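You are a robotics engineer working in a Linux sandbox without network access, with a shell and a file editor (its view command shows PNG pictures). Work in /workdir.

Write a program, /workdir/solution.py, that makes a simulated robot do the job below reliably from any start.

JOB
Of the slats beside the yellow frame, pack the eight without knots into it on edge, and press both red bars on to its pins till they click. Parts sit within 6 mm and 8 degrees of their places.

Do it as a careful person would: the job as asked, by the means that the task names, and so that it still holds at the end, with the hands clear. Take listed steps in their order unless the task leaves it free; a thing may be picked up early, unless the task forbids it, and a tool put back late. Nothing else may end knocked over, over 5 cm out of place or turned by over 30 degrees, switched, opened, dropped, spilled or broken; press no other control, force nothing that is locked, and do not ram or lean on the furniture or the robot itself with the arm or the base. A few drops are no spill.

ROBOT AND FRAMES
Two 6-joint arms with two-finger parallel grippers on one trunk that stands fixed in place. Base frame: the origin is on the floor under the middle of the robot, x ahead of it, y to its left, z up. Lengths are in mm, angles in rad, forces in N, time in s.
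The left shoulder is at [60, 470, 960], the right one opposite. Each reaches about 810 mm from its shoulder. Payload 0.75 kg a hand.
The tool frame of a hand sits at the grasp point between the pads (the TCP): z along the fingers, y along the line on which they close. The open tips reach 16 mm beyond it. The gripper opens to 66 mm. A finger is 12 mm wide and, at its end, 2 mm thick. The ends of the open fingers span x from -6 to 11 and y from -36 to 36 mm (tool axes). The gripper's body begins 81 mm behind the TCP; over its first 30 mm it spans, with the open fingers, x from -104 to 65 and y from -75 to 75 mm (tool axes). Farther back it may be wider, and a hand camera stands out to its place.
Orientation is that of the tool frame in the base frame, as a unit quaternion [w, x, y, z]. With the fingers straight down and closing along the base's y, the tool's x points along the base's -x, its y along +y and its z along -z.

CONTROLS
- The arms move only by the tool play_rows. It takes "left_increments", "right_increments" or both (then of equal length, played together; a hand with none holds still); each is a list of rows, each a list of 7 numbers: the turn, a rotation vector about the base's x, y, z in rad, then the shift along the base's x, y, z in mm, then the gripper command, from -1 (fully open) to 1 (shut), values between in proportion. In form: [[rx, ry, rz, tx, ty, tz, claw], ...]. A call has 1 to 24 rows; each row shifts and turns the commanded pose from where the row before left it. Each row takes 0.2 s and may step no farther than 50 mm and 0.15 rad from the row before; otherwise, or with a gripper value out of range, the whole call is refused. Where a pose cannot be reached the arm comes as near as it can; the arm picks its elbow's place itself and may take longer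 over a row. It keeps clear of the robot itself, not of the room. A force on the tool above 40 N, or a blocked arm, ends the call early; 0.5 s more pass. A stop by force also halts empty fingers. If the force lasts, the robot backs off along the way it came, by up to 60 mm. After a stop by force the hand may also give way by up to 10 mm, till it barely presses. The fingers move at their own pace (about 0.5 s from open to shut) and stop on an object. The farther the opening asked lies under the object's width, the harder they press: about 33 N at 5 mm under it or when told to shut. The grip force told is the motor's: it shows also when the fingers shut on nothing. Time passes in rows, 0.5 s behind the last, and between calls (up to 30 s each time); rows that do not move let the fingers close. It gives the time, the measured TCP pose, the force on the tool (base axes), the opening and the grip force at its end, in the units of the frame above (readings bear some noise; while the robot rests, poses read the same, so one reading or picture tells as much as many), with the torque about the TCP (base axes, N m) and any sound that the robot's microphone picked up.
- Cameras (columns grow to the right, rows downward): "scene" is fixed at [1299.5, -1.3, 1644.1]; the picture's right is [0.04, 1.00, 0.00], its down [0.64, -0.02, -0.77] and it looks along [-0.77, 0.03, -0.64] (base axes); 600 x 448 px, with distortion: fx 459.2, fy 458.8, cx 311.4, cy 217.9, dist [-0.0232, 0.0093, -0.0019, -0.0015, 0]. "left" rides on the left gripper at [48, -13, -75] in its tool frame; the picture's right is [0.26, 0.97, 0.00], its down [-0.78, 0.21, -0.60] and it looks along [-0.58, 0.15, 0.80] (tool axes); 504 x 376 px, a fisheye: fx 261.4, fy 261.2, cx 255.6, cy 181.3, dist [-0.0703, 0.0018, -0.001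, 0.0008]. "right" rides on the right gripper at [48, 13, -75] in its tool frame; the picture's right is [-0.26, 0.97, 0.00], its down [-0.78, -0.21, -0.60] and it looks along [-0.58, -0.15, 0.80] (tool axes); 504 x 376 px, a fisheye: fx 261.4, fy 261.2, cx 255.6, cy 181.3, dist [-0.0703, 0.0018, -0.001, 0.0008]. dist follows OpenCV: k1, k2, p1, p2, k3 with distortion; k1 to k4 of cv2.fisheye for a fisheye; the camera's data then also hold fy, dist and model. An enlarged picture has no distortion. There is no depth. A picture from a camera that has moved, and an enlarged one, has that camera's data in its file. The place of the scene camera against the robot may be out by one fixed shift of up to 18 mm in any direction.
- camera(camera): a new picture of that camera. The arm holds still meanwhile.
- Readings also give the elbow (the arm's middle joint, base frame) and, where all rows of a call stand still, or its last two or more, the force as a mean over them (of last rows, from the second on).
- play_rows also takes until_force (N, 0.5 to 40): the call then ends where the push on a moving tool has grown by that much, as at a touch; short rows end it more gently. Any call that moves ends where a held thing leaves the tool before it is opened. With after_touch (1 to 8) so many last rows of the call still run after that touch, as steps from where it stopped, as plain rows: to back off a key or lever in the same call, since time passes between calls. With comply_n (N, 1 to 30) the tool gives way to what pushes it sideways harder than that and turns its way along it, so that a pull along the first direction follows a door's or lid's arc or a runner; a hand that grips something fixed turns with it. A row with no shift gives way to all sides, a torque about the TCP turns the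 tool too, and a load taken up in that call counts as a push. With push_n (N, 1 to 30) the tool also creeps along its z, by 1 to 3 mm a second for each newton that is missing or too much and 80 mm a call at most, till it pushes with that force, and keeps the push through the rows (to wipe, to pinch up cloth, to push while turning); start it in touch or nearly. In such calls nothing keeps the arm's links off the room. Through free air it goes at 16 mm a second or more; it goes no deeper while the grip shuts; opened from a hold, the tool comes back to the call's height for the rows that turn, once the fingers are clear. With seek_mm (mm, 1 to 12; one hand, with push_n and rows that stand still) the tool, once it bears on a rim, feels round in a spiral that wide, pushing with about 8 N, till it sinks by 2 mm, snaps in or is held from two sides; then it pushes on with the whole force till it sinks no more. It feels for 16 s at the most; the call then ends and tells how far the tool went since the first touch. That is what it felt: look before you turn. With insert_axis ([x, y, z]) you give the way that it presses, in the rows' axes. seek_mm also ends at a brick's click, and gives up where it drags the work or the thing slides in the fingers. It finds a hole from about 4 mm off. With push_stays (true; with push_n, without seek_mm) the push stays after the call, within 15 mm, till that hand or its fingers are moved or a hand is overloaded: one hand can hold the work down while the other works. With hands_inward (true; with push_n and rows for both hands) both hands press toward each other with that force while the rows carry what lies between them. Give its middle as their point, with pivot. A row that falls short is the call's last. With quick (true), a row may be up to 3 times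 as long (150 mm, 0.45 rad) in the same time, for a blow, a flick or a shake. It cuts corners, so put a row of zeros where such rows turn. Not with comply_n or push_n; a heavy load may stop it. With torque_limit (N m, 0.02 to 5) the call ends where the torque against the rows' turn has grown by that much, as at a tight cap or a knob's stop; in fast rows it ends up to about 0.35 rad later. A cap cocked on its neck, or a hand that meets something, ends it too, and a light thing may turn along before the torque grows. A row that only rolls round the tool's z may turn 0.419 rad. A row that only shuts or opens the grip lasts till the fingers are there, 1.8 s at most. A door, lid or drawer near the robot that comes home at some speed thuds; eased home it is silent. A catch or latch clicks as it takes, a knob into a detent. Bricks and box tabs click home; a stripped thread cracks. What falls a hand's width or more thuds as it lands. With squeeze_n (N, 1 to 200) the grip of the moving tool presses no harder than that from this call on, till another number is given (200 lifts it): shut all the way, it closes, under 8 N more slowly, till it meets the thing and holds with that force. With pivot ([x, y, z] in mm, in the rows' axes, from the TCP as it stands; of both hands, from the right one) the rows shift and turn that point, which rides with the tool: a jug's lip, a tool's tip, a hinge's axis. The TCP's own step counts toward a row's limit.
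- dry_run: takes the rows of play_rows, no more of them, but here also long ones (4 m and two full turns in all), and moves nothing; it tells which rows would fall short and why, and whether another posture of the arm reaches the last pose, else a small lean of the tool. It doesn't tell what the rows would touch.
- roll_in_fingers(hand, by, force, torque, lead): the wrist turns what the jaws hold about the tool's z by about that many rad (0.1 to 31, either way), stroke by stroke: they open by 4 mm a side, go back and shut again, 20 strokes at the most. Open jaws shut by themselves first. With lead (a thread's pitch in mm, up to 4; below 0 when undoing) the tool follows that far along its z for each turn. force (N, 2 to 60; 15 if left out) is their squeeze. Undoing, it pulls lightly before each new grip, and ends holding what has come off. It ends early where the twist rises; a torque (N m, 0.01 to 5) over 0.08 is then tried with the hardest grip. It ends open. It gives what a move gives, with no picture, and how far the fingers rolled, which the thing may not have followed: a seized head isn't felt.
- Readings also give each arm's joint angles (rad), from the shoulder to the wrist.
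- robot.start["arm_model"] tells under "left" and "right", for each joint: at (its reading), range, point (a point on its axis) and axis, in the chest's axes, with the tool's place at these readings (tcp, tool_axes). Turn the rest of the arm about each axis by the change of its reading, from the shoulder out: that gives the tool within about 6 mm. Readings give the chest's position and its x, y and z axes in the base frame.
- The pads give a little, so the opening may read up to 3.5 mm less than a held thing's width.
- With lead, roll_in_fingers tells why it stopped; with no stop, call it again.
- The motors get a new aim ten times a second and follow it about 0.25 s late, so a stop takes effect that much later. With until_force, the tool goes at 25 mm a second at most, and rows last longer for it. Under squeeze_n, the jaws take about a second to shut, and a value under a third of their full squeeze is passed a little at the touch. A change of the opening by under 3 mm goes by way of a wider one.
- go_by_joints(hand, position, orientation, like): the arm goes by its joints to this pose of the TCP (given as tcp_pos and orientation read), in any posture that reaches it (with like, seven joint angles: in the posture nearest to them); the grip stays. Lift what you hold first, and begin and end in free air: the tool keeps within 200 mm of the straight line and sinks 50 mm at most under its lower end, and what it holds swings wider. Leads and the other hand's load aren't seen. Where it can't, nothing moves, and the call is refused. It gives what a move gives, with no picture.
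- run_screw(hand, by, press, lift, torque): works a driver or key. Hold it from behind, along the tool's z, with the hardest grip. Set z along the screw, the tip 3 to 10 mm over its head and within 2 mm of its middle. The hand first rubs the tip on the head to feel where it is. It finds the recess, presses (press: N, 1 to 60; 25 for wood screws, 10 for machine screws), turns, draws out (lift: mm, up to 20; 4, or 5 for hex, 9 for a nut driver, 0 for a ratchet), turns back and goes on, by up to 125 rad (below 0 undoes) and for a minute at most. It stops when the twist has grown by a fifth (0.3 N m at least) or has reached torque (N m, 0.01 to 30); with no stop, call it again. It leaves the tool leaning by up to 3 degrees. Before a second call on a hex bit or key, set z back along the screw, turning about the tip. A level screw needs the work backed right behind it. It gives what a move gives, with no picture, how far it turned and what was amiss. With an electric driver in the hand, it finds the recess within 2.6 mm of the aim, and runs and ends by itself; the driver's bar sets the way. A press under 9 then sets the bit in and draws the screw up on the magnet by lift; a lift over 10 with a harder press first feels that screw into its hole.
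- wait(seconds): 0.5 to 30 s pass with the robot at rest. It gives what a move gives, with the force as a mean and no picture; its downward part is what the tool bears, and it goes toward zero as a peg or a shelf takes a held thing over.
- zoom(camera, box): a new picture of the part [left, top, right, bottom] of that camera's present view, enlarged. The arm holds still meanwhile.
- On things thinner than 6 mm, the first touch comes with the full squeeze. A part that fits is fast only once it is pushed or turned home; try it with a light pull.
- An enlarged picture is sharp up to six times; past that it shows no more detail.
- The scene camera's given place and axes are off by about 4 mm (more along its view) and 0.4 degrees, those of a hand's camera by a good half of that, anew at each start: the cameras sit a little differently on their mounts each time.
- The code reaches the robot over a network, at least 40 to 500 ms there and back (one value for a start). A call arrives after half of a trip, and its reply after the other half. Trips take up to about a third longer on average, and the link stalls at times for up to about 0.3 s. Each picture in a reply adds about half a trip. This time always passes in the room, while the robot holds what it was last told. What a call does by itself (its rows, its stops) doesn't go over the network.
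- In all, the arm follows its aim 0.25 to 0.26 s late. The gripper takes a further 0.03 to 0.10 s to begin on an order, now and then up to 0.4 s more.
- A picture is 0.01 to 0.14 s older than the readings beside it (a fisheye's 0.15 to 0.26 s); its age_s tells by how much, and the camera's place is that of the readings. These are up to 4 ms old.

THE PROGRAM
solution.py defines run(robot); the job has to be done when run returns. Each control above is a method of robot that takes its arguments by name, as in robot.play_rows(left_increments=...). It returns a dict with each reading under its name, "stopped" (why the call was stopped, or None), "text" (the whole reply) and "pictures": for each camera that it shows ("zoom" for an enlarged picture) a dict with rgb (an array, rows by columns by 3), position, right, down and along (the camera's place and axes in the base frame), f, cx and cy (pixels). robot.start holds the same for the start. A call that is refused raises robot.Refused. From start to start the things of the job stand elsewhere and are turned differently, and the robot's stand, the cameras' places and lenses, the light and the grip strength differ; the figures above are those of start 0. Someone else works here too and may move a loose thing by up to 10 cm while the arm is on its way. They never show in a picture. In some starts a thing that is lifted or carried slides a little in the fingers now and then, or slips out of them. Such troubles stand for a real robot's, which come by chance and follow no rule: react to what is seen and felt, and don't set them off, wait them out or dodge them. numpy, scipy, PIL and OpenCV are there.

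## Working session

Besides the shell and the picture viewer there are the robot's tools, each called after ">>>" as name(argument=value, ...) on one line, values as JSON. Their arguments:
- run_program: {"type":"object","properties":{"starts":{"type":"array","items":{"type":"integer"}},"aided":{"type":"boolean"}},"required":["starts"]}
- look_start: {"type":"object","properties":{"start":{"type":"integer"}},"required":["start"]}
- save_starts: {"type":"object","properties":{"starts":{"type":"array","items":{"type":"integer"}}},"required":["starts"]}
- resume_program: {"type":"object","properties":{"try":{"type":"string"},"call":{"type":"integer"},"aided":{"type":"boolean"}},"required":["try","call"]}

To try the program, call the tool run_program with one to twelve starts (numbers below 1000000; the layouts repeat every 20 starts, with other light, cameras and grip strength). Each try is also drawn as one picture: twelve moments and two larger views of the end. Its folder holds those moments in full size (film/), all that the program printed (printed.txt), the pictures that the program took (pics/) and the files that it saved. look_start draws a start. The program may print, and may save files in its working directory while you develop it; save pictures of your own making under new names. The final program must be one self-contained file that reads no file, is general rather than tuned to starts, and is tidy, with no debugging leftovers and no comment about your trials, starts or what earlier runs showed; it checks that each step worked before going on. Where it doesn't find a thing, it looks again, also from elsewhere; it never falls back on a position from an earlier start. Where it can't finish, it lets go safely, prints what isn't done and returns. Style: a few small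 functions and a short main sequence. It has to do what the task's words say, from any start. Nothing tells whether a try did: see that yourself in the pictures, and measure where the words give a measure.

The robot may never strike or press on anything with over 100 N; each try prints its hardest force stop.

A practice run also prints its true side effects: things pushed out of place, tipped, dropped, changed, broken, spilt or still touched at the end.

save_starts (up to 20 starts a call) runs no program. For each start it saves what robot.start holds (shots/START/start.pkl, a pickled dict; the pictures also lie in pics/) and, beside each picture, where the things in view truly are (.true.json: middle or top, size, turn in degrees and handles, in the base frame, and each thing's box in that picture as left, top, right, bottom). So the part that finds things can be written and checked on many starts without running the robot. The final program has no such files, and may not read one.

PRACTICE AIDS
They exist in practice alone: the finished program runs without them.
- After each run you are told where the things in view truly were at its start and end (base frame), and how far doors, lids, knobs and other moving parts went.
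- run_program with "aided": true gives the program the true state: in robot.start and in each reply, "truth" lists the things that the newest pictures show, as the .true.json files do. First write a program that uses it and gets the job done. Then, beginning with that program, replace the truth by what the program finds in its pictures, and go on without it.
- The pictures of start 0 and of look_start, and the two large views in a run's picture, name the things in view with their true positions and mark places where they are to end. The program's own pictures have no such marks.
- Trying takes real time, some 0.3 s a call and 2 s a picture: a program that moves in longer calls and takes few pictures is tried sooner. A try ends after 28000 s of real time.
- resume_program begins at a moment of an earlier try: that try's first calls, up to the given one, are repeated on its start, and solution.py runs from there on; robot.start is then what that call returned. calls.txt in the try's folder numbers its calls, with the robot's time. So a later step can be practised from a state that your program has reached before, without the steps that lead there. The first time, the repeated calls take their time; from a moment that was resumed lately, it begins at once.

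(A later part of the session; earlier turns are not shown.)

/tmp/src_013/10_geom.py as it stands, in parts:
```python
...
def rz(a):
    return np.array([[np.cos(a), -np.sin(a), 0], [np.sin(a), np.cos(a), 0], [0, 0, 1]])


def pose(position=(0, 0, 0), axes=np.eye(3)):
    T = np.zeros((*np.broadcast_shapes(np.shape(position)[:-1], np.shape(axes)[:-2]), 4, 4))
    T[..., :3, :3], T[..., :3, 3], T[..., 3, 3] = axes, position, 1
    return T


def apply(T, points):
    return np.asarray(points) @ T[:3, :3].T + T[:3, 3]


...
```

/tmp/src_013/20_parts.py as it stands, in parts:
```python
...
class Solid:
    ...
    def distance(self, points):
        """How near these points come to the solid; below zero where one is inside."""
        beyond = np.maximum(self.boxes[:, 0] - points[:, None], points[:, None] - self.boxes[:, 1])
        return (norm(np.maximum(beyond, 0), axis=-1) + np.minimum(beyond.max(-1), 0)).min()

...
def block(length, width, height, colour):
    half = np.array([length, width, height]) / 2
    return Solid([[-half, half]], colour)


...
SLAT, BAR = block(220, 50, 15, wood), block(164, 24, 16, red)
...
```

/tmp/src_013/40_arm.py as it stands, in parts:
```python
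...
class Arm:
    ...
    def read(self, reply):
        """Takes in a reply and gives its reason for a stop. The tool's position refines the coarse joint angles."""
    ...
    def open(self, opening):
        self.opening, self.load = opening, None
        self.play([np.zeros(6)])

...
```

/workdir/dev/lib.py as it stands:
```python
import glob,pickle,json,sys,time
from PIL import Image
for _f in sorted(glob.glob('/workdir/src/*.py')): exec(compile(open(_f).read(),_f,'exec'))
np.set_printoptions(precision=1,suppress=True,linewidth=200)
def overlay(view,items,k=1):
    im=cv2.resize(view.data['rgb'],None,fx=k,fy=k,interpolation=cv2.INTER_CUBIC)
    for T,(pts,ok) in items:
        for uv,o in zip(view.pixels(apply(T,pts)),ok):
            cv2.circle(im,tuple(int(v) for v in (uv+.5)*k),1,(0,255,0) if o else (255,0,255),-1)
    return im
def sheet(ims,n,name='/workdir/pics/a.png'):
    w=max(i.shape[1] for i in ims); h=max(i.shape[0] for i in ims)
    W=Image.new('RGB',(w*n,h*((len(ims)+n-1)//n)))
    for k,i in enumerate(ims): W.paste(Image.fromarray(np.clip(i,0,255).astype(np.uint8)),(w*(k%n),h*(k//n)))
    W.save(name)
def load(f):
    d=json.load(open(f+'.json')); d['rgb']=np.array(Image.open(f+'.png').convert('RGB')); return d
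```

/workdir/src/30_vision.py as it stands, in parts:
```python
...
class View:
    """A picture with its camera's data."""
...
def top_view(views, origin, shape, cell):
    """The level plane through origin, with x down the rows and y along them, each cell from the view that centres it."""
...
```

>>> run_program(starts=[21,23,24,25,28,33,34,36,37,39], aided=true)

```text
start 21: the program ran to its end; ended at 856 s after 384 calls; force stops 0; side effects: none; picture: runs/014_start21/film.png
truly, at the start (base frame, mm): pack frame middle [460.0, 77.0, 840.0], turned -89.0 degrees; clean short slat middle [444.0, 222.0, 807.0], turned 6.0 degrees; clean short slat middle [437.0, 313.0, 807.0], turned 2.0 degrees; clean short slat middle [426.0, 474.0, 807.0], turned 1.0 degrees; clean short slat middle [434.0, 541.0, 807.0], turned 0.0 degrees; clean short slat middle [424.0, -49.0, 807.0], turned -2.0 degrees; clean short slat middle [416.0, -207.0, 807.0], turned 6.0 degrees; clean short slat middle [402.0, -292.0, 807.0], turned -3.0 degrees; clean short slat middle [382.0, -387.0, 807.0], turned 5.0 degrees; keeper bar middle [453.0, 623.0, 808.0], turned 171.0 degrees; keeper bar middle [365.0, -473.0, 808.0], turned -163.0 degrees; knotty short slat middle [403.0, -130.0, 807.0], turned 1.0 degrees; meter on key middle [578.0, -170.0, 825.0], slid to -0.0 (shut 0.0, open 2.0); rubber stamp middle [580.0, -260.0, 839.0], turned -82.0 degrees; knotty short slat middle [404.0, 392.0, 807.0], turned 0.0 degrees; moisture meter middle [610.0, -170.0, 813.0], turned -90.0 degrees
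truly, at the end (base frame, mm): pack frame middle [460.0, 77.0, 840.0], turned -89.0 degrees; clean short slat middle [462.0, 22.0, 841.0], turned -179.0 degrees; clean short slat middle [445.0, -56.0, 807.0], turned 158.0 degrees; clean short slat middle [426.0, 474.0, 807.0], turned 1.0 degrees; clean short slat middle [434.0, 541.0, 807.0], turned 0.0 degrees; clean short slat middle [462.0, 37.0, 841.0], turned 1.0 degrees; clean short slat middle [416.0, -207.0, 807.0], turned 6.0 degrees; clean short slat middle [402.0, -292.0, 807.0], turned -3.0 degrees; clean short slat middle [382.0, -387.0, 807.0], turned 5.0 degrees; keeper bar middle [453.0, 623.0, 808.0], turned 171.0 degrees; keeper bar middle [365.0, -473.0, 808.0], turned -163.0 degrees; knotty short slat middle [404.0, 392.0, 807.0], turned 0.0 degrees; wood crumb middle [584.0, 461.0, 802.0], turned -68.0 degrees; rubber stamp middle [580.0, -260.0, 839.0], turned -82.0 degrees; ink pad middle [620.0, -370.0, 808.0], turned -90.0 degrees; knotty short slat middle [402.0, -136.0, 807.0], turned 1.0 degrees
truly, parts that move: meter on key slides from 0 (shut) to 2 (open) mm: -0 at the start, -0 to -0 on the way, -0 at the end

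start 23: the program ran to its end; ended at 846 s after 399 calls; force stops 0; side effects: none; picture: runs/014_start23/film.png
truly, at the start (base frame, mm): pack frame middle [514.0, 32.0, 840.0], turned -92.0 degrees; clean short slat middle [547.0, 175.0, 807.0], turned -8.0 degrees; clean short slat middle [538.0, 262.0, 807.0], turned -2.0 degrees; clean short slat middle [506.0, 412.0, 807.0], turned -1.0 degrees; clean short slat middle [514.0, 505.0, 807.0], turned 5.0 degrees; clean short slat middle [536.0, -104.0, 807.0], turned -4.0 degrees; clean short slat middle [520.0, -268.0, 807.0], turned -1.0 degrees; clean short slat middle [485.0, -353.0, 807.0], turned 0.0 degrees; clean short slat middle [504.0, -434.0, 807.0], turned 1.0 degrees; keeper bar middle [570.0, 573.0, 808.0], turned -2.0 degrees; keeper bar middle [489.0, -562.0, 808.0], turned -64.0 degrees; knotty short slat middle [503.0, -180.0, 807.0], turned 1.0 degrees; meter on key middle [678.0, -220.0, 825.0], slid to -0.0 (shut 0.0, open 2.0); rubber stamp middle [680.0, -310.0, 839.0], turned -82.0 degrees; knotty short slat middle [503.0, 342.0, 807.0], turned 0.0 degrees
truly, at the end (base frame, mm): pack frame middle [485.0, 128.0, 840.0], turned -93.0 degrees; clean short slat middle [484.0, 74.0, 841.0], turned 177.0 degrees; clean short slat middle [483.0, 89.0, 841.0], turned 177.0 degrees; clean short slat middle [481.0, 137.0, 830.0], turned -2.0 degrees; clean short slat middle [514.0, 505.0, 807.0], turned 5.0 degrees; clean short slat middle [490.0, 82.0, 891.0], turned -4.0 degrees; clean short slat middle [520.0, -268.0, 807.0], turned -1.0 degrees; clean short slat middle [485.0, -353.0, 807.0], turned 0.0 degrees; clean short slat middle [504.0, -434.0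, 807.0], turned 1.0 degrees; keeper bar middle [570.0, 573.0, 808.0], turned -2.0 degrees; keeper bar middle [489.0, -562.0, 808.0], turned -64.0 degrees; knotty short slat middle [503.0, 342.0, 807.0], turned 0.0 degrees; knotty short slat middle [503.0, -180.0, 807.0], turned 1.0 degrees; rubber stamp middle [680.0, -310.0, 839.0], turned -82.0 degrees; wood crumb middle [684.0, 412.0, 802.0], turned -68.0 degrees; ink pad middle [720.0, -420.0, 808.0], turned -90.0 degrees
truly, parts that move: meter on key slides from 0 (shut) to 2 (open) mm: -0 at the start, -0 to -0 on the way, -0 at the end

start 24: the program ran to its end; ended at 886 s after 343 calls; force stops 0; side effects: none; picture: runs/014_start24/film.png
truly, at the start (base frame, mm): pack frame middle [359.0, 75.0, 840.0], turned -91.0 degrees; clean short slat middle [396.0, 208.0, 807.0], turned 3.0 degrees; clean short slat middle [361.0, 295.0, 807.0], turned 4.0 degrees; clean short slat middle [328.0, 487.0, 807.0], turned -2.0 degrees; clean short slat middle [354.0, 556.0, 807.0], turned 0.0 degrees; clean short slat middle [387.0, -51.0, 807.0], turned -3.0 degrees; clean short slat middle [354.0, -223.0, 807.0], turned -2.0 degrees; clean short slat middle [333.0, -296.0, 807.0], turned 1.0 degrees; clean short slat middle [345.0, -366.0, 807.0], turned 0.0 degrees; keeper bar middle [388.0, 658.0, 808.0], turned -28.0 degrees; keeper bar middle [334.0, -490.0, 808.0], turned 84.0 degrees; knotty short slat middle [353.0, -130.0, 807.0], turned 1.0 degrees; meter on key middle [528.0, -170.0, 825.0], slid to -0.0 (shut 0.0, open 2.0); rubber stamp middle [530.0, -260.0, 839.0], turned -82.0 degrees; knotty short slat middle [353.0, 392.0, 807.0], turned 0.0 degrees; moisture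 meter middle [560.0, -170.0, 813.0], turned -90.0 degrees
truly, at the end (base frame, mm): pack frame middle [359.0, 75.0, 840.0], turned -91.0 degrees; clean short slat middle [367.0, -148.0, 834.0], turned -56.0 degrees; clean short slat middle [361.0, 295.0, 807.0], turned 4.0 degrees; clean short slat middle [370.0, 456.0, 807.0], turned 1.0 degrees; clean short slat middle [382.0, -81.0, 822.0], turned 29.0 degrees; clean short slat middle [387.0, -51.0, 807.0], turned -3.0 degrees; clean short slat middle [355.0, -206.0, 807.0], turned -6.0 degrees; clean short slat middle [333.0, -296.0, 807.0], turned 1.0 degrees; clean short slat middle [347.0, -366.0, 807.0], turned 0.0 degrees; keeper bar middle [388.0, 658.0, 808.0], turned -28.0 degrees; keeper bar middle [334.0, -490.0, 808.0], turned 84.0 degrees; knotty short slat middle [353.0, 392.0, 807.0], turned 0.0 degrees; wood crumb middle [534.0, 462.0, 802.0], turned -68.0 degrees; rubber stamp middle [530.0, -260.0, 839.0], turned -82.0 degrees; ink pad middle [570.0, -370.0, 808.0], turned -90.0 degrees; sanding block middle [550.0, -485.0, 815.0], turned -6.0 degrees
truly, parts that move: meter on key slides from 0 (shut) to 2 (open) mm: -0 at the start, -0 to -0 on the way, -0 at the end

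start 25: the program ran to its end; ended at 834 s after 382 calls; force stops 0; side effects: none; picture: runs/014_start25/film.png
truly, at the start (base frame, mm): pack frame middle [529.0, 79.0, 840.0], turned -87.0 degrees; clean short slat middle [513.0, 228.0, 807.0], turned -1.0 degrees; clean short slat middle [509.0, 310.0, 807.0], turned 4.0 degrees; clean short slat middle [490.0, 463.0, 807.0], turned 2.0 degrees; clean short slat middle [484.0, 553.0, 807.0], turned 5.0 degrees; clean short slat middle [505.0, -48.0, 807.0], turned 0.0 degrees; clean short slat middle [512.0, -224.0, 807.0], turned -1.0 degrees; clean short slat middle [517.0, -297.0, 807.0], turned -2.0 degrees; clean short slat middle [502.0, -376.0, 807.0], turned 0.0 degrees; keeper bar middle [471.0, 647.0, 808.0], turned -19.0 degrees; keeper bar middle [549.0, -509.0, 808.0], turned -123.0 degrees; knotty short slat middle [503.0, -130.0, 807.0], turned 1.0 degrees; knotty short slat middle [504.0, 392.0, 807.0], turned 0.0 degrees; meter on key middle [678.0, -170.0, 825.0], slid to -0.0 (shut 0.0, open 2.0); rubber stamp middle [680.0, -260.0, 839.0], turned -82.0 degrees
truly, at the end (base frame, mm): pack frame middle [483.0, 168.0, 840.0], turned -87.0 degrees; clean short slat middle [488.0, 113.0, 841.0], turned -177.0 degrees; clean short slat middle [486.0, 128.0, 841.0], turned -177.0 degrees; clean short slat middle [490.0, 34.0, 807.0], turned -4.0 degrees; clean short slat middle [484.0, 553.0, 807.0], turned 5.0 degrees; clean short slat middle [483.0, 158.0, 841.0], turned 4.0 degrees; clean short slat middle [512.0, -224.0, 807.0], turned -1.0 degrees; clean short slat middle [517.0, -297.0, 807.0], turned -2.0 degrees; clean short slat middle [502.0,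 -376.0, 807.0], turned 0.0 degrees; keeper bar middle [471.0, 647.0, 808.0], turned -19.0 degrees; keeper bar middle [549.0, -509.0, 808.0], turned -123.0 degrees; knotty short slat middle [504.0, 392.0, 807.0], turned 0.0 degrees; knotty short slat middle [503.0, -130.0, 807.0], turned 1.0 degrees; wood crumb middle [684.0, 461.0, 802.0], turned -68.0 degrees; rubber stamp middle [680.0, -260.0, 839.0], turned -82.0 degrees; ink pad middle [720.0, -370.0, 808.0], turned -90.0 degrees
truly, parts that move: meter on key slides from 0 (shut) to 2 (open) mm: -0 at the start, -0 to -0 on the way, -0 at the end

start 28: the program ran to its end; ended at 845 s after 375 calls; force stops 0; side effects: none; picture: runs/014_start28/film.png
truly, at the start (base frame, mm): pack frame middle [387.0, 82.0, 840.0], turned -92.0 degrees; clean short slat middle [421.0, 219.0, 807.0], turned 178.0 degrees; clean short slat middle [509.0, 321.0, 807.0], turned 1.0 degrees; clean short slat middle [377.0, 486.0, 807.0], turned 2.0 degrees; clean short slat middle [403.0, 566.0, 807.0], turned -4.0 degrees; clean short slat middle [377.0, -61.0, 807.0], turned 1.0 degrees; clean short slat middle [381.0, -199.0, 807.0], turned 180.0 degrees; clean short slat middle [421.0, -286.0, 807.0], turned -1.0 degrees; clean short slat middle [386.0, -373.0, 807.0], turned 1.0 degrees; keeper bar middle [361.0, 662.0, 808.0], turned 180.0 degrees; keeper bar middle [369.0, -504.0, 808.0], turned -1.0 degrees; knotty short slat middle [403.0, -130.0, 807.0], turned 1.0 degrees; knotty short slat middle [404.0, 392.0, 807.0], turned 0.0 degrees; meter on key middle [578.0, -170.0, 825.0], slid to -0.0 (shut 0.0, open 2.0); rubber stamp middle [580.0, -260.0, 839.0], turned -82.0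 degrees
truly, at the end (base frame, mm): pack frame middle [387.0, 82.0, 840.0], turned -92.0 degrees; clean short slat middle [385.0, 28.0, 841.0], turned 178.0 degrees; clean short slat middle [389.0, 104.0, 823.0], turned -5.0 degrees; clean short slat middle [377.0, 486.0, 807.0], turned 2.0 degrees; clean short slat middle [403.0, 566.0, 807.0], turned -4.0 degrees; clean short slat middle [386.0, 43.0, 841.0], turned -2.0 degrees; clean short slat middle [386.0, 30.0, 891.0], turned 176.0 degrees; clean short slat middle [421.0, -286.0, 807.0], turned -1.0 degrees; clean short slat middle [386.0, -373.0, 807.0], turned 1.0 degrees; keeper bar middle [361.0, 662.0, 808.0], turned 180.0 degrees; keeper bar middle [369.0, -504.0, 808.0], turned -1.0 degrees; knotty short slat middle [404.0, 392.0, 807.0], turned 0.0 degrees; wood crumb middle [584.0, 461.0, 802.0], turned -68.0 degrees; rubber stamp middle [580.0, -260.0, 839.0], turned -82.0 degrees; ink pad middle [620.0, -370.0, 808.0], turned -90.0 degrees; knotty short slat middle [403.0, -130.0, 807.0], turned 1.0 degrees
truly, parts that move: meter on key slides from 0 (shut) to 2 (open) mm: -0 at the start, -0 to -0 on the way, -0 at the end

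start 33: the program ran to its end; ended at 785 s after 306 calls; force stops 0; side effects: none; picture: runs/014_start33/film.png
truly, at the start (base frame, mm): pack frame middle [543.0, 0.0, 840.0], turned -89.0 degrees; clean short slat middle [486.0, 124.0, 807.0], turned -1.0 degrees; clean short slat middle [521.0, 212.0, 807.0], turned 5.0 degrees; clean short slat middle [497.0, 375.0, 807.0], turned -3.0 degrees; clean short slat middle [490.0, 461.0, 807.0], turned 2.0 degrees; clean short slat middle [496.0, -144.0, 807.0], turned -8.0 degrees; clean short slat middle [520.0, -314.0, 807.0], turned -1.0 degrees; clean short slat middle [507.0, -389.0, 807.0], turned -4.0 degrees; clean short slat middle [517.0, -480.0, 807.0], turned -2.0 degrees; keeper bar middle [460.0, 572.0, 808.0], turned 21.0 degrees; keeper bar middle [499.0, -558.0, 808.0], turned 164.0 degrees; knotty short slat middle [503.0, -230.0, 807.0], turned 1.0 degrees; meter on key middle [678.0, -270.0, 825.0], slid to -0.0 (shut 0.0, open 2.0); rubber stamp middle [680.0, -360.0, 839.0], turned -82.0 degrees; moisture meter middle [710.0, -270.0, 813.0], turned -90.0 degrees; ink pad middle [720.0, -470.0, 808.0], turned -90.0 degrees
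truly, at the end (base frame, mm): pack frame middle [543.0, 0.0, 840.0], turned -89.0 degrees; clean short slat middle [486.0, 124.0, 807.0], turned -1.0 degrees; clean short slat middle [522.0, 98.0, 823.0], turned -59.0 degrees; clean short slat middle [496.0, 375.0, 807.0], turned -2.0 degrees; clean short slat middle [509.0, -92.0, 832.0], turned 38.0 degrees; clean short slat middle [496.0, -144.0, 807.0], turned -8.0 degrees; clean short slat middle [520.0, -314.0, 807.0], turned -1.0 degrees; clean short slat middle [507.0, -389.0, 807.0], turned -4.0 degrees; clean short slat middle [506.0, -137.0, 824.0], turned 42.0 degrees; keeper bar middle [460.0, 572.0, 808.0], turned 21.0 degrees; keeper bar middle [499.0, -558.0, 808.0], turned 164.0 degrees; knotty short slat middle [503.0, 292.0, 807.0], turned 0.0 degrees; knotty short slat middle [504.0, -232.0, 807.0], turned 1.0 degrees; rubber stamp middle [680.0, -360.0, 839.0], turned -82.0 degrees; meter on key middle [678.0, -270.0, 825.0], slid to -0.0 (shut 0.0, open 2.0); ink pad middle [720.0, -470.0, 808.0], turned -90.0 degrees
truly, parts that move: meter on key slides from 0 (shut) to 2 (open) mm: -0 at the start, -0 to -0 on the way, -0 at the end

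start 34: the program ran to its end; ended at 801 s after 358 calls; force stops 0; side effects: none; picture: runs/014_start34/film.png
truly, at the start (base frame, mm): pack frame middle [553.0, 90.0, 840.0], turned -92.0 degrees; clean short slat middle [590.0, 228.0, 807.0], turned -8.0 degrees; clean short slat middle [516.0, 320.0, 807.0], turned -2.0 degrees; clean short slat middle [518.0, 478.0, 807.0], turned 0.0 degrees; clean short slat middle [524.0, 549.0, 807.0], turned -2.0 degrees; clean short slat middle [490.0, -55.0, 807.0], turned -3.0 degrees; clean short slat middle [509.0, -214.0, 807.0], turned -6.0 degrees; clean short slat middle [504.0, -301.0, 807.0], turned -3.0 degrees; clean short slat middle [514.0, -377.0, 807.0], turned 0.0 degrees; keeper bar middle [458.0, 650.0, 808.0], turned -13.0 degrees; keeper bar middle [501.0, -518.0, 808.0], turned 147.0 degrees; knotty short slat middle [503.0, -130.0, 807.0], turned 1.0 degrees; knotty short slat middle [503.0, 392.0, 807.0], turned 0.0 degrees; meter on key middle [678.0, -170.0, 825.0], slid to -0.0 (shut 0.0, open 2.0); rubber stamp middle [680.0, -260.0, 839.0], turned -82.0 degrees
truly, at the end (base frame, mm): pack frame middle [553.0, 90.0, 840.0], turned -92.0 degrees; clean short slat middle [590.0, 228.0, 807.0], turned -8.0 degrees; clean short slat middle [516.0, 320.0, 807.0], turned -2.0 degrees; clean short slat middle [518.0, 478.0, 807.0], turned 0.0 degrees; clean short slat middle [540.0, -80.0, 822.0], turned -135.0 degrees; clean short slat middle [493.0, -66.0, 807.0], turned 3.0 degrees; clean short slat middle [509.0, -212.0, 807.0], turned -6.0 degrees; clean short slat middle [513.0, -155.0, 836.0], turned 3.0 degrees; clean short slat middle [514.0, -377.0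, 807.0], turned 0.0 degrees; keeper bar middle [486.0, 374.0, 823.0], turned -68.0 degrees; keeper bar middle [501.0, -518.0, 808.0], turned 147.0 degrees; knotty short slat middle [504.0, 392.0, 807.0], turned 0.0 degrees; knotty short slat middle [503.0, -130.0, 807.0], turned 1.0 degrees; wood crumb middle [684.0, 462.0, 802.0], turned -68.0 degrees; rubber stamp middle [680.0, -260.0, 839.0], turned -82.0 degrees; sanding block middle [700.0, -485.0, 815.0], turned -6.0 degrees
truly, parts that move: meter on key slides from 0 (shut) to 2 (open) mm: -0 at the start, -0 to -0 on the way, -0 at the end

start 36: the program ran to its end; ended at 795 s after 369 calls; force stops 0; side effects: none; picture: runs/014_start36/film.png
truly, at the start (base frame, mm): pack frame middle [546.0, -60.0, 840.0], turned -96.0 degrees; clean short slat middle [584.0, 78.0, 807.0], turned -2.0 degrees; clean short slat middle [535.0, 173.0, 807.0], turned -2.0 degrees; clean short slat middle [488.0, 336.0, 807.0], turned 0.0 degrees; clean short slat middle [518.0, 418.0, 807.0], turned 1.0 degrees; clean short slat middle [486.0, -211.0, 807.0], turned -1.0 degrees; clean short slat middle [479.0, -356.0, 807.0], turned 0.0 degrees; clean short slat middle [486.0, -431.0, 807.0], turned 1.0 degrees; clean short slat middle [502.0, -507.0, 807.0], turned -4.0 degrees; keeper bar middle [501.0, 490.0, 808.0], turned 2.0 degrees; keeper bar middle [500.0, -627.0, 808.0], turned 50.0 degrees; knotty short slat middle [503.0, -280.0, 807.0], turned 1.0 degrees; knotty short slat middle [503.0, 242.0, 807.0], turned 0.0 degrees
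truly, at the end (base frame, mm): pack frame middle [483.0, -131.0, 840.0], turned -99.0 degrees; clean short slat middle [492.0, 22.0, 807.0], turned -19.0 degrees; clean short slat middle [535.0, 173.0, 807.0], turned -2.0 degrees; clean short slat middle [488.0, 336.0, 807.0], turned 0.0 degrees; clean short slat middle [518.0, 418.0, 807.0], turned 1.0 degrees; clean short slat middle [494.0, -78.0, 841.0], turned 171.0 degrees; clean short slat middle [490.0, -93.0, 841.0], turned -9.0 degrees; clean short slat middle [486.0, -431.0, 807.0], turned 1.0 degrees; clean short slat middle [502.0, -507.0, 807.0], turned -4.0 degrees; keeper bar middle [501.0, 490.0, 808.0], turned 2.0 degrees; keeper bar middle [500.0, -627.0, 808.0], turned 50.0 degrees; knotty short slat middle [503.0, -280.0, 807.0], turned 1.0 degrees; knotty short slat middle [503.0, 242.0, 807.0], turned 0.0 degrees; rubber stamp middle [680.0, -410.0, 839.0], turned -82.0 degrees
truly, parts that move: meter on key slides from 0 (shut) to 2 (open) mm: -0 at the start, -0 to -0 on the way, -0 at the end

start 37: the program ran to its end; ended at 857 s after 343 calls; force stops 0; side effects: none; picture: runs/014_start37/film.png
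truly, at the start (base frame, mm): pack frame middle [514.0, 26.0, 840.0], turned 88.0 degrees; clean short slat middle [447.0, 184.0, 807.0], turned 0.0 degrees; clean short slat middle [414.0, 273.0, 807.0], turned 1.0 degrees; clean short slat middle [394.0, 410.0, 807.0], turned 0.0 degrees; clean short slat middle [404.0, 495.0, 807.0], turned -1.0 degrees; clean short slat middle [385.0, -104.0, 807.0], turned 4.0 degrees; clean short slat middle [385.0, -256.0, 807.0], turned 3.0 degrees; clean short slat middle [377.0, -334.0, 807.0], turned 0.0 degrees; clean short slat middle [387.0, -421.0, 807.0], turned -8.0 degrees; keeper bar middle [362.0, 584.0, 808.0], turned -14.0 degrees; keeper bar middle [375.0, -549.0, 808.0], turned -139.0 degrees; knotty short slat middle [403.0, -180.0, 807.0], turned 1.0 degrees; meter on key middle [578.0, -220.0, 825.0], slid to -0.0 (shut 0.0, open 2.0); rubber stamp middle [580.0, -310.0, 839.0], turned -82.0 degrees; moisture meter middle [610.0, -220.0, 813.0], turned -90.0 degrees; knotty short slat middle [403.0, 342.0, 807.0], turned 0.0 degrees
truly, at the end (base frame, mm): pack frame middle [433.0, 140.0, 840.0], turned 92.0 degrees; clean short slat middle [436.0, 86.0, 841.0], turned 2.0 degrees; clean short slat middle [434.0, 101.0, 841.0], turned -178.0 degrees; clean short slat middle [398.0, -61.0, 820.0], turned -86.0 degrees; clean short slat middle [404.0, 495.0, 807.0], turned -1.0 degrees; clean short slat middle [385.0, -104.0, 807.0], turned 4.0 degrees; clean short slat middle [385.0, -256.0, 807.0], turned 3.0 degrees; clean short slat middle [377.0, -334.0, 807.0], turned 0.0 degrees; clean short slat middle [387.0, -421.0, 807.0], turned -8.0 degrees; keeper bar middle [362.0, 584.0, 808.0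], turned -14.0 degrees; keeper bar middle [375.0, -549.0, 808.0], turned -139.0 degrees; knotty short slat middle [403.0, 342.0, 807.0], turned 0.0 degrees; knotty short slat middle [402.0, -181.0, 807.0], turned 1.0 degrees; rubber stamp middle [580.0, -310.0, 839.0], turned -82.0 degrees; ink pad middle [620.0, -420.0, 808.0], turned -90.0 degrees; meter on key middle [578.0, -220.0, 825.0], slid to -0.0 (shut 0.0, open 2.0)
truly, parts that move: meter on key slides from 0 (shut) to 2 (open) mm: -0 at the start, -0 to -0 on the way, -0 at the end

start 39: the program ran to its end; ended at 896 s after 386 calls; force stops 0; side effects: none; picture: runs/014_start39/film.png
truly, at the start (base frame, mm): pack frame middle [517.0, 90.0, 840.0], turned -91.0 degrees; clean short slat middle [490.0, 220.0, 807.0], turned -5.0 degrees; clean short slat middle [586.0, 315.0, 807.0], turned -3.0 degrees; clean short slat middle [484.0, 474.0, 807.0], turned -5.0 degrees; clean short slat middle [477.0, 571.0, 807.0], turned 1.0 degrees; clean short slat middle [490.0, -47.0, 807.0], turned 1.0 degrees; clean short slat middle [486.0, -222.0, 807.0], turned -1.0 degrees; clean short slat middle [500.0, -297.0, 807.0], turned 3.0 degrees; clean short slat middle [502.0, -376.0, 807.0], turned 0.0 degrees; keeper bar middle [526.0, 644.0, 808.0], turned -169.0 degrees; keeper bar middle [524.0, -469.0, 808.0], turned -30.0 degrees; knotty short slat middle [503.0, -130.0, 807.0], turned 1.0 degrees; knotty short slat middle [504.0, 392.0, 807.0], turned 0.0 degrees
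truly, at the end (base frame, mm): pack frame middle [469.0, 184.0, 840.0], turned -90.0 degrees; clean short slat middle [470.0, 130.0, 841.0], turned 180.0 degrees; clean short slat middle [469.0, 146.0, 841.0], turned -180.0 degrees; clean short slat middle [488.0, 18.0, 807.0], turned 5.0 degrees; clean short slat middle [477.0, 571.0, 807.0], turned 1.0 degrees; clean short slat middle [491.0, -43.0, 807.0], turned 5.0 degrees; clean short slat middle [486.0, -222.0, 807.0], turned -1.0 degrees; clean short slat middle [500.0, -297.0, 807.0], turned 3.0 degrees; clean short slat middle [502.0, -376.0, 807.0], turned 0.0 degrees; keeper bar middle [526.0, 644.0, 808.0], turned -169.0 degrees; keeper bar middle [524.0, -469.0, 808.0], turned -30.0 degrees; knotty short slat middle [504.0, 392.0, 807.0], turned 0.0 degrees; knotty short slat middle [503.0, -130.0, 807.0], turned 1.0 degrees; rubber stamp middle [680.0, -260.0, 839.0], turned -82.0 degrees; ink pad middle [720.0, -370.0, 808.0], turned -90.0 degrees; sanding block middle [700.0, -485.0, 815.0], turned -6.0 degrees
truly, parts that move: meter on key slides from 0 (shut) to 2 (open) mm: -0 at the start, -0 to -0 on the way, -0 at the end
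```

```bash
cd /workdir; cat > /tmp/t.py <<'E'
exec(open('dev/lib.py').read())
ims=[]
for f in sorted(glob.glob('runs/014_*/drop*.pkl')):
    d=pickle.load(open(f,'rb'))
    odd=[x for x in d['truth'] if ('slat' in x['name'] or 'bar' in x['name']) and not (x['centre'][2] in (807, 808) and x.get('tilt', 0) in (0, 180)) and not (x['centre'][2] == 841 and abs(x.get('tilt', 0) - 90) < 3)]
    print(len(ims),f[9:-4],*[f"{x['name'][:3]}{[int(c) for c in x['centre']]}/{x.get('yaw'):.0f}/{x.get('tilt')}" for x in odd])
    v=View(d['scene']); c=d['frame'][:3,3]
    ims.append(top_view([View(z) for z in d['zooms']],np.array([d['row']-190,-520,c[2]+15]),(120,330),3.2))
sheet(ims,4)
E
python /tmp/t.py; grep -h caught runs/014_*/log.txt | cut -c13- | sort | uniq -c
```

```text
0 start21/drop1
1 start21/drop2
2 start21/drop3
3 start23/drop1 cle[481, 137, 830]/-2/4
4 start23/drop2 cle[481, 137, 830]/-2/4 cle[490, 82, 891]/-4/90
5 start24/drop1 cle[382, -81, 822]/29/180
6 start24/drop2 cle[382, -81, 822]/29/180
7 start24/drop3 cle[382, -81, 822]/29/180
8 start24/drop4 cle[382, -81, 822]/29/180
9 start24/drop5 cle[382, -81, 822]/29/180
10 start24/drop6 cle[367, -148, 834]/-56/6 cle[382, -81, 822]/29/180
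11 start25/drop1
12 start25/drop2
13 start28/drop1
14 start28/drop2 cle[389, 104, 823]/-5/180
15 start28/drop3 cle[389, 104, 823]/-5/180 cle[386, 30, 891]/176/90
16 start33/drop1 cle[524, 95, 823]/-59/0
17 start33/drop2 cle[524, 95, 823]/-59/0 cle[506, -137, 822]/43/0
18 start33/drop3 cle[524, 95, 823]/-59/0 cle[506, -137, 822]/43/0
19 start33/drop4 cle[522, 98, 823]/-59/0 cle[509, -92, 832]/38/32 cle[506, -137, 824]/42/6
20 start33/drop5 cle[522, 98, 823]/-59/0 cle[509, -92, 832]/38/32 cle[506, -137, 824]/42/6
21 start34/drop1
22 start34/drop2 kee[486, 374, 823]/-68/0
23 start34/drop3 cle[540, -80, 822]/-135/0 kee[486, 374, 823]/-68/0
24 start34/drop4 cle[540, -80, 822]/-135/0 kee[486, 374, 823]/-68/0
25 start34/drop5 cle[540, -80, 822]/-135/0 kee[486, 374, 823]/-68/0
26 start34/drop6 cle[540, -80, 822]/-135/0 cle[513, -155, 836]/3/11 kee[486, 374, 823]/-68/0
27 start36/drop1
28 start36/drop2
29 start37/drop1
30 start37/drop2 cle[398, -61, 820]/-86/173
31 start39/drop1
32 start39/drop2
      5 caught a part is not where it was expected
      1 caught a part slipped out of the left hand
     27 caught dropped
```

View /workdir/pics/a.png

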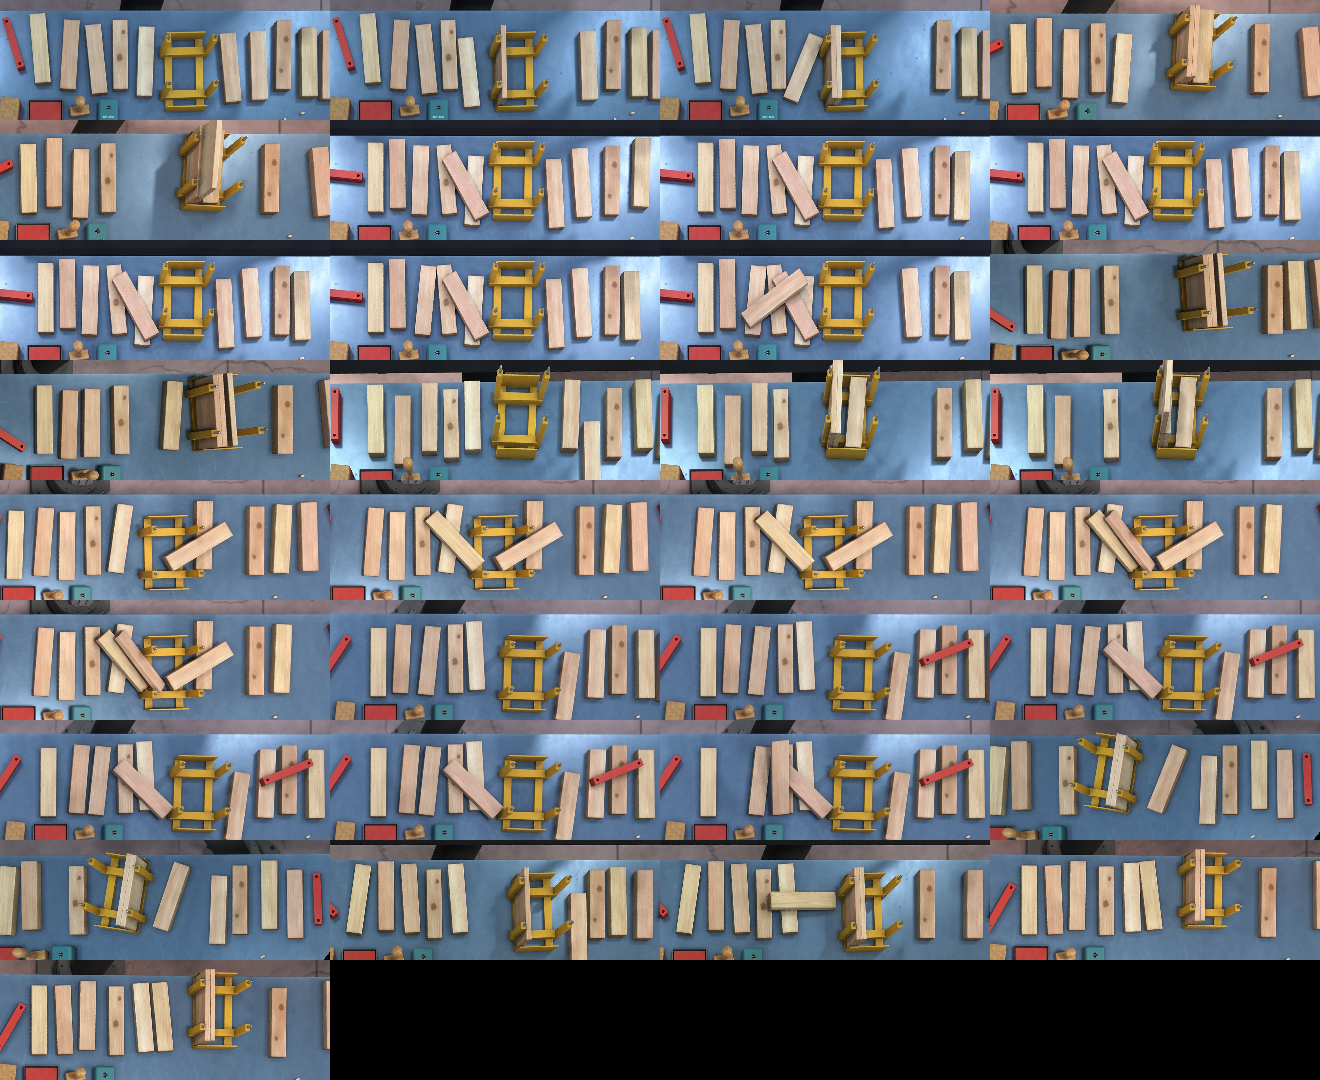

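```bash
cd /workdir && cat > /tmp/t.py <<'E'
exec(open('dev/lib.py').read())
ims=[]
for f,k in ('23/drop2',1),('24/drop6',3),('28/drop3',1),('33/drop4',3),('34/drop6',0),('25/drop2',1):
    d=pickle.load(open(f'runs/014_start{f}.pkl','rb')); p,C,T,w=d['hands'][k]; v=View(p); v.pose=C
    ims+=[p['rgb'],top_view([v],np.array([d['row']-190,T[1,3]-250,d['frame'][2,3]+15]),(376,500),1)]
sheet(ims,4)
E
python /tmp/t.py
```

```text
(no output)
```

View /workdir/pics/a.png

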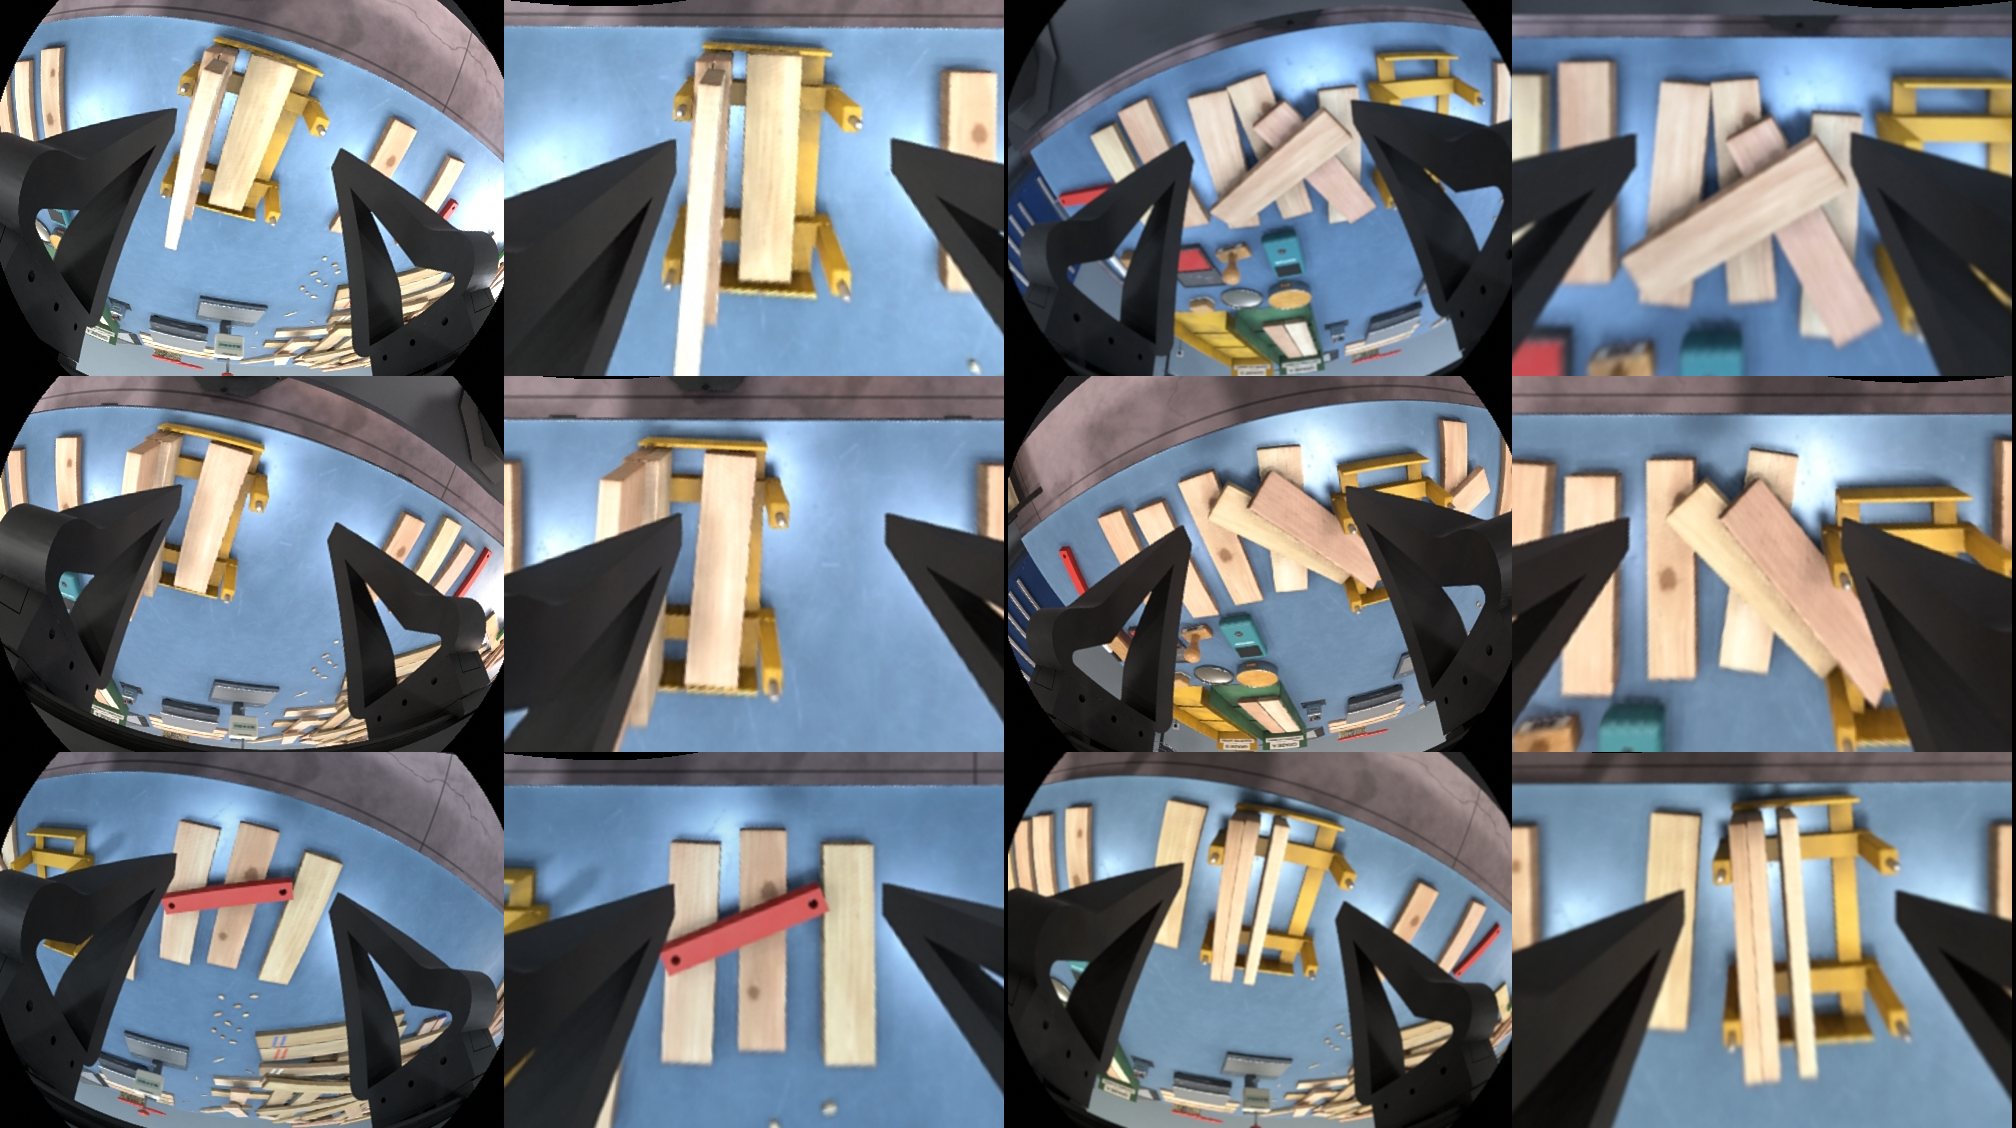

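```bash
cd /workdir && cat > /tmp/t.py <<'E'
exec(open('dev/lib.py').read())
def TT(t): return pose(t['centre'],rz(np.radians(t.get('yaw',0))))
for f in sorted(glob.glob('runs/014_*/drop*.pkl')):
    d=pickle.load(open(f,'rb'))
    flat=[t for t in d['truth'] if ('slat' in t['name'] or 'bar' in t['name']) and t['centre'][2]<810]
    S=lambda t: BAR if 'bar' in t['name'] else SLAT if 'clean' in t['name'] else block(220,47,15,wood)
    out=[]
    for a in flat:
        if 'knotty' in a['name']: continue
        g=[]
        for x in (-95,-70,0,70,95):
            pts=apply(TT(a),np.array([[x+dx,s*S(a).size[1]/2,0] for dx in(-8,8) for s in (1,-1)])*[S(a).size[0]/220,1,1])
            g.append(min(S(b).distance(apply(inv(TT(b)),pts)) for b in flat if b is not a))
        if min(g)<11: out.append(f"{a['centre'][:2]}{np.round(g).astype(int)}")
    why=[l[20:45] for l in open(f[:f.rindex('/')]+'/log.txt') if 'caught' in l][int(f[-5])-1].strip()
    print(f[9:-4],why,*out)
E
python /tmp/t.py
```

```text
start21/drop1 part slipped out of the
start21/drop2 part is not where it was
start21/drop3 ropped [445.0, -56.0][ 5  2 30 57 67]
start23/drop1 ropped
start23/drop2 ropped
start24/drop1 ropped
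start24/drop2 part is not where it was
start24/drop3 ropped
start24/drop4 ropped
start24/drop5 ropped
start24/drop6 ropped
start25/drop1 ropped
start25/drop2 ropped
start28/drop1 part is not where it was
start28/drop2 ropped
start28/drop3 ropped
start33/drop1 ropped
start33/drop2 ropped
start33/drop3 part is not where it was
start33/drop4 ropped
start33/drop5 ropped
start34/drop1 ropped
start34/drop2 ropped
start34/drop3 ropped
start34/drop4 ropped
start34/drop5 ropped
start34/drop6 ropped
start36/drop1 ropped
start36/drop2 ropped
start37/drop1 part is not where it was [478.0, 283.0][12 12 10 28 52]
start37/drop2 ropped
start39/drop1 ropped [484.0, 12.0][ 1  3 10 16 18] [490.0, -48.0][ 1  4 10 16 18]
start39/drop2 ropped
```

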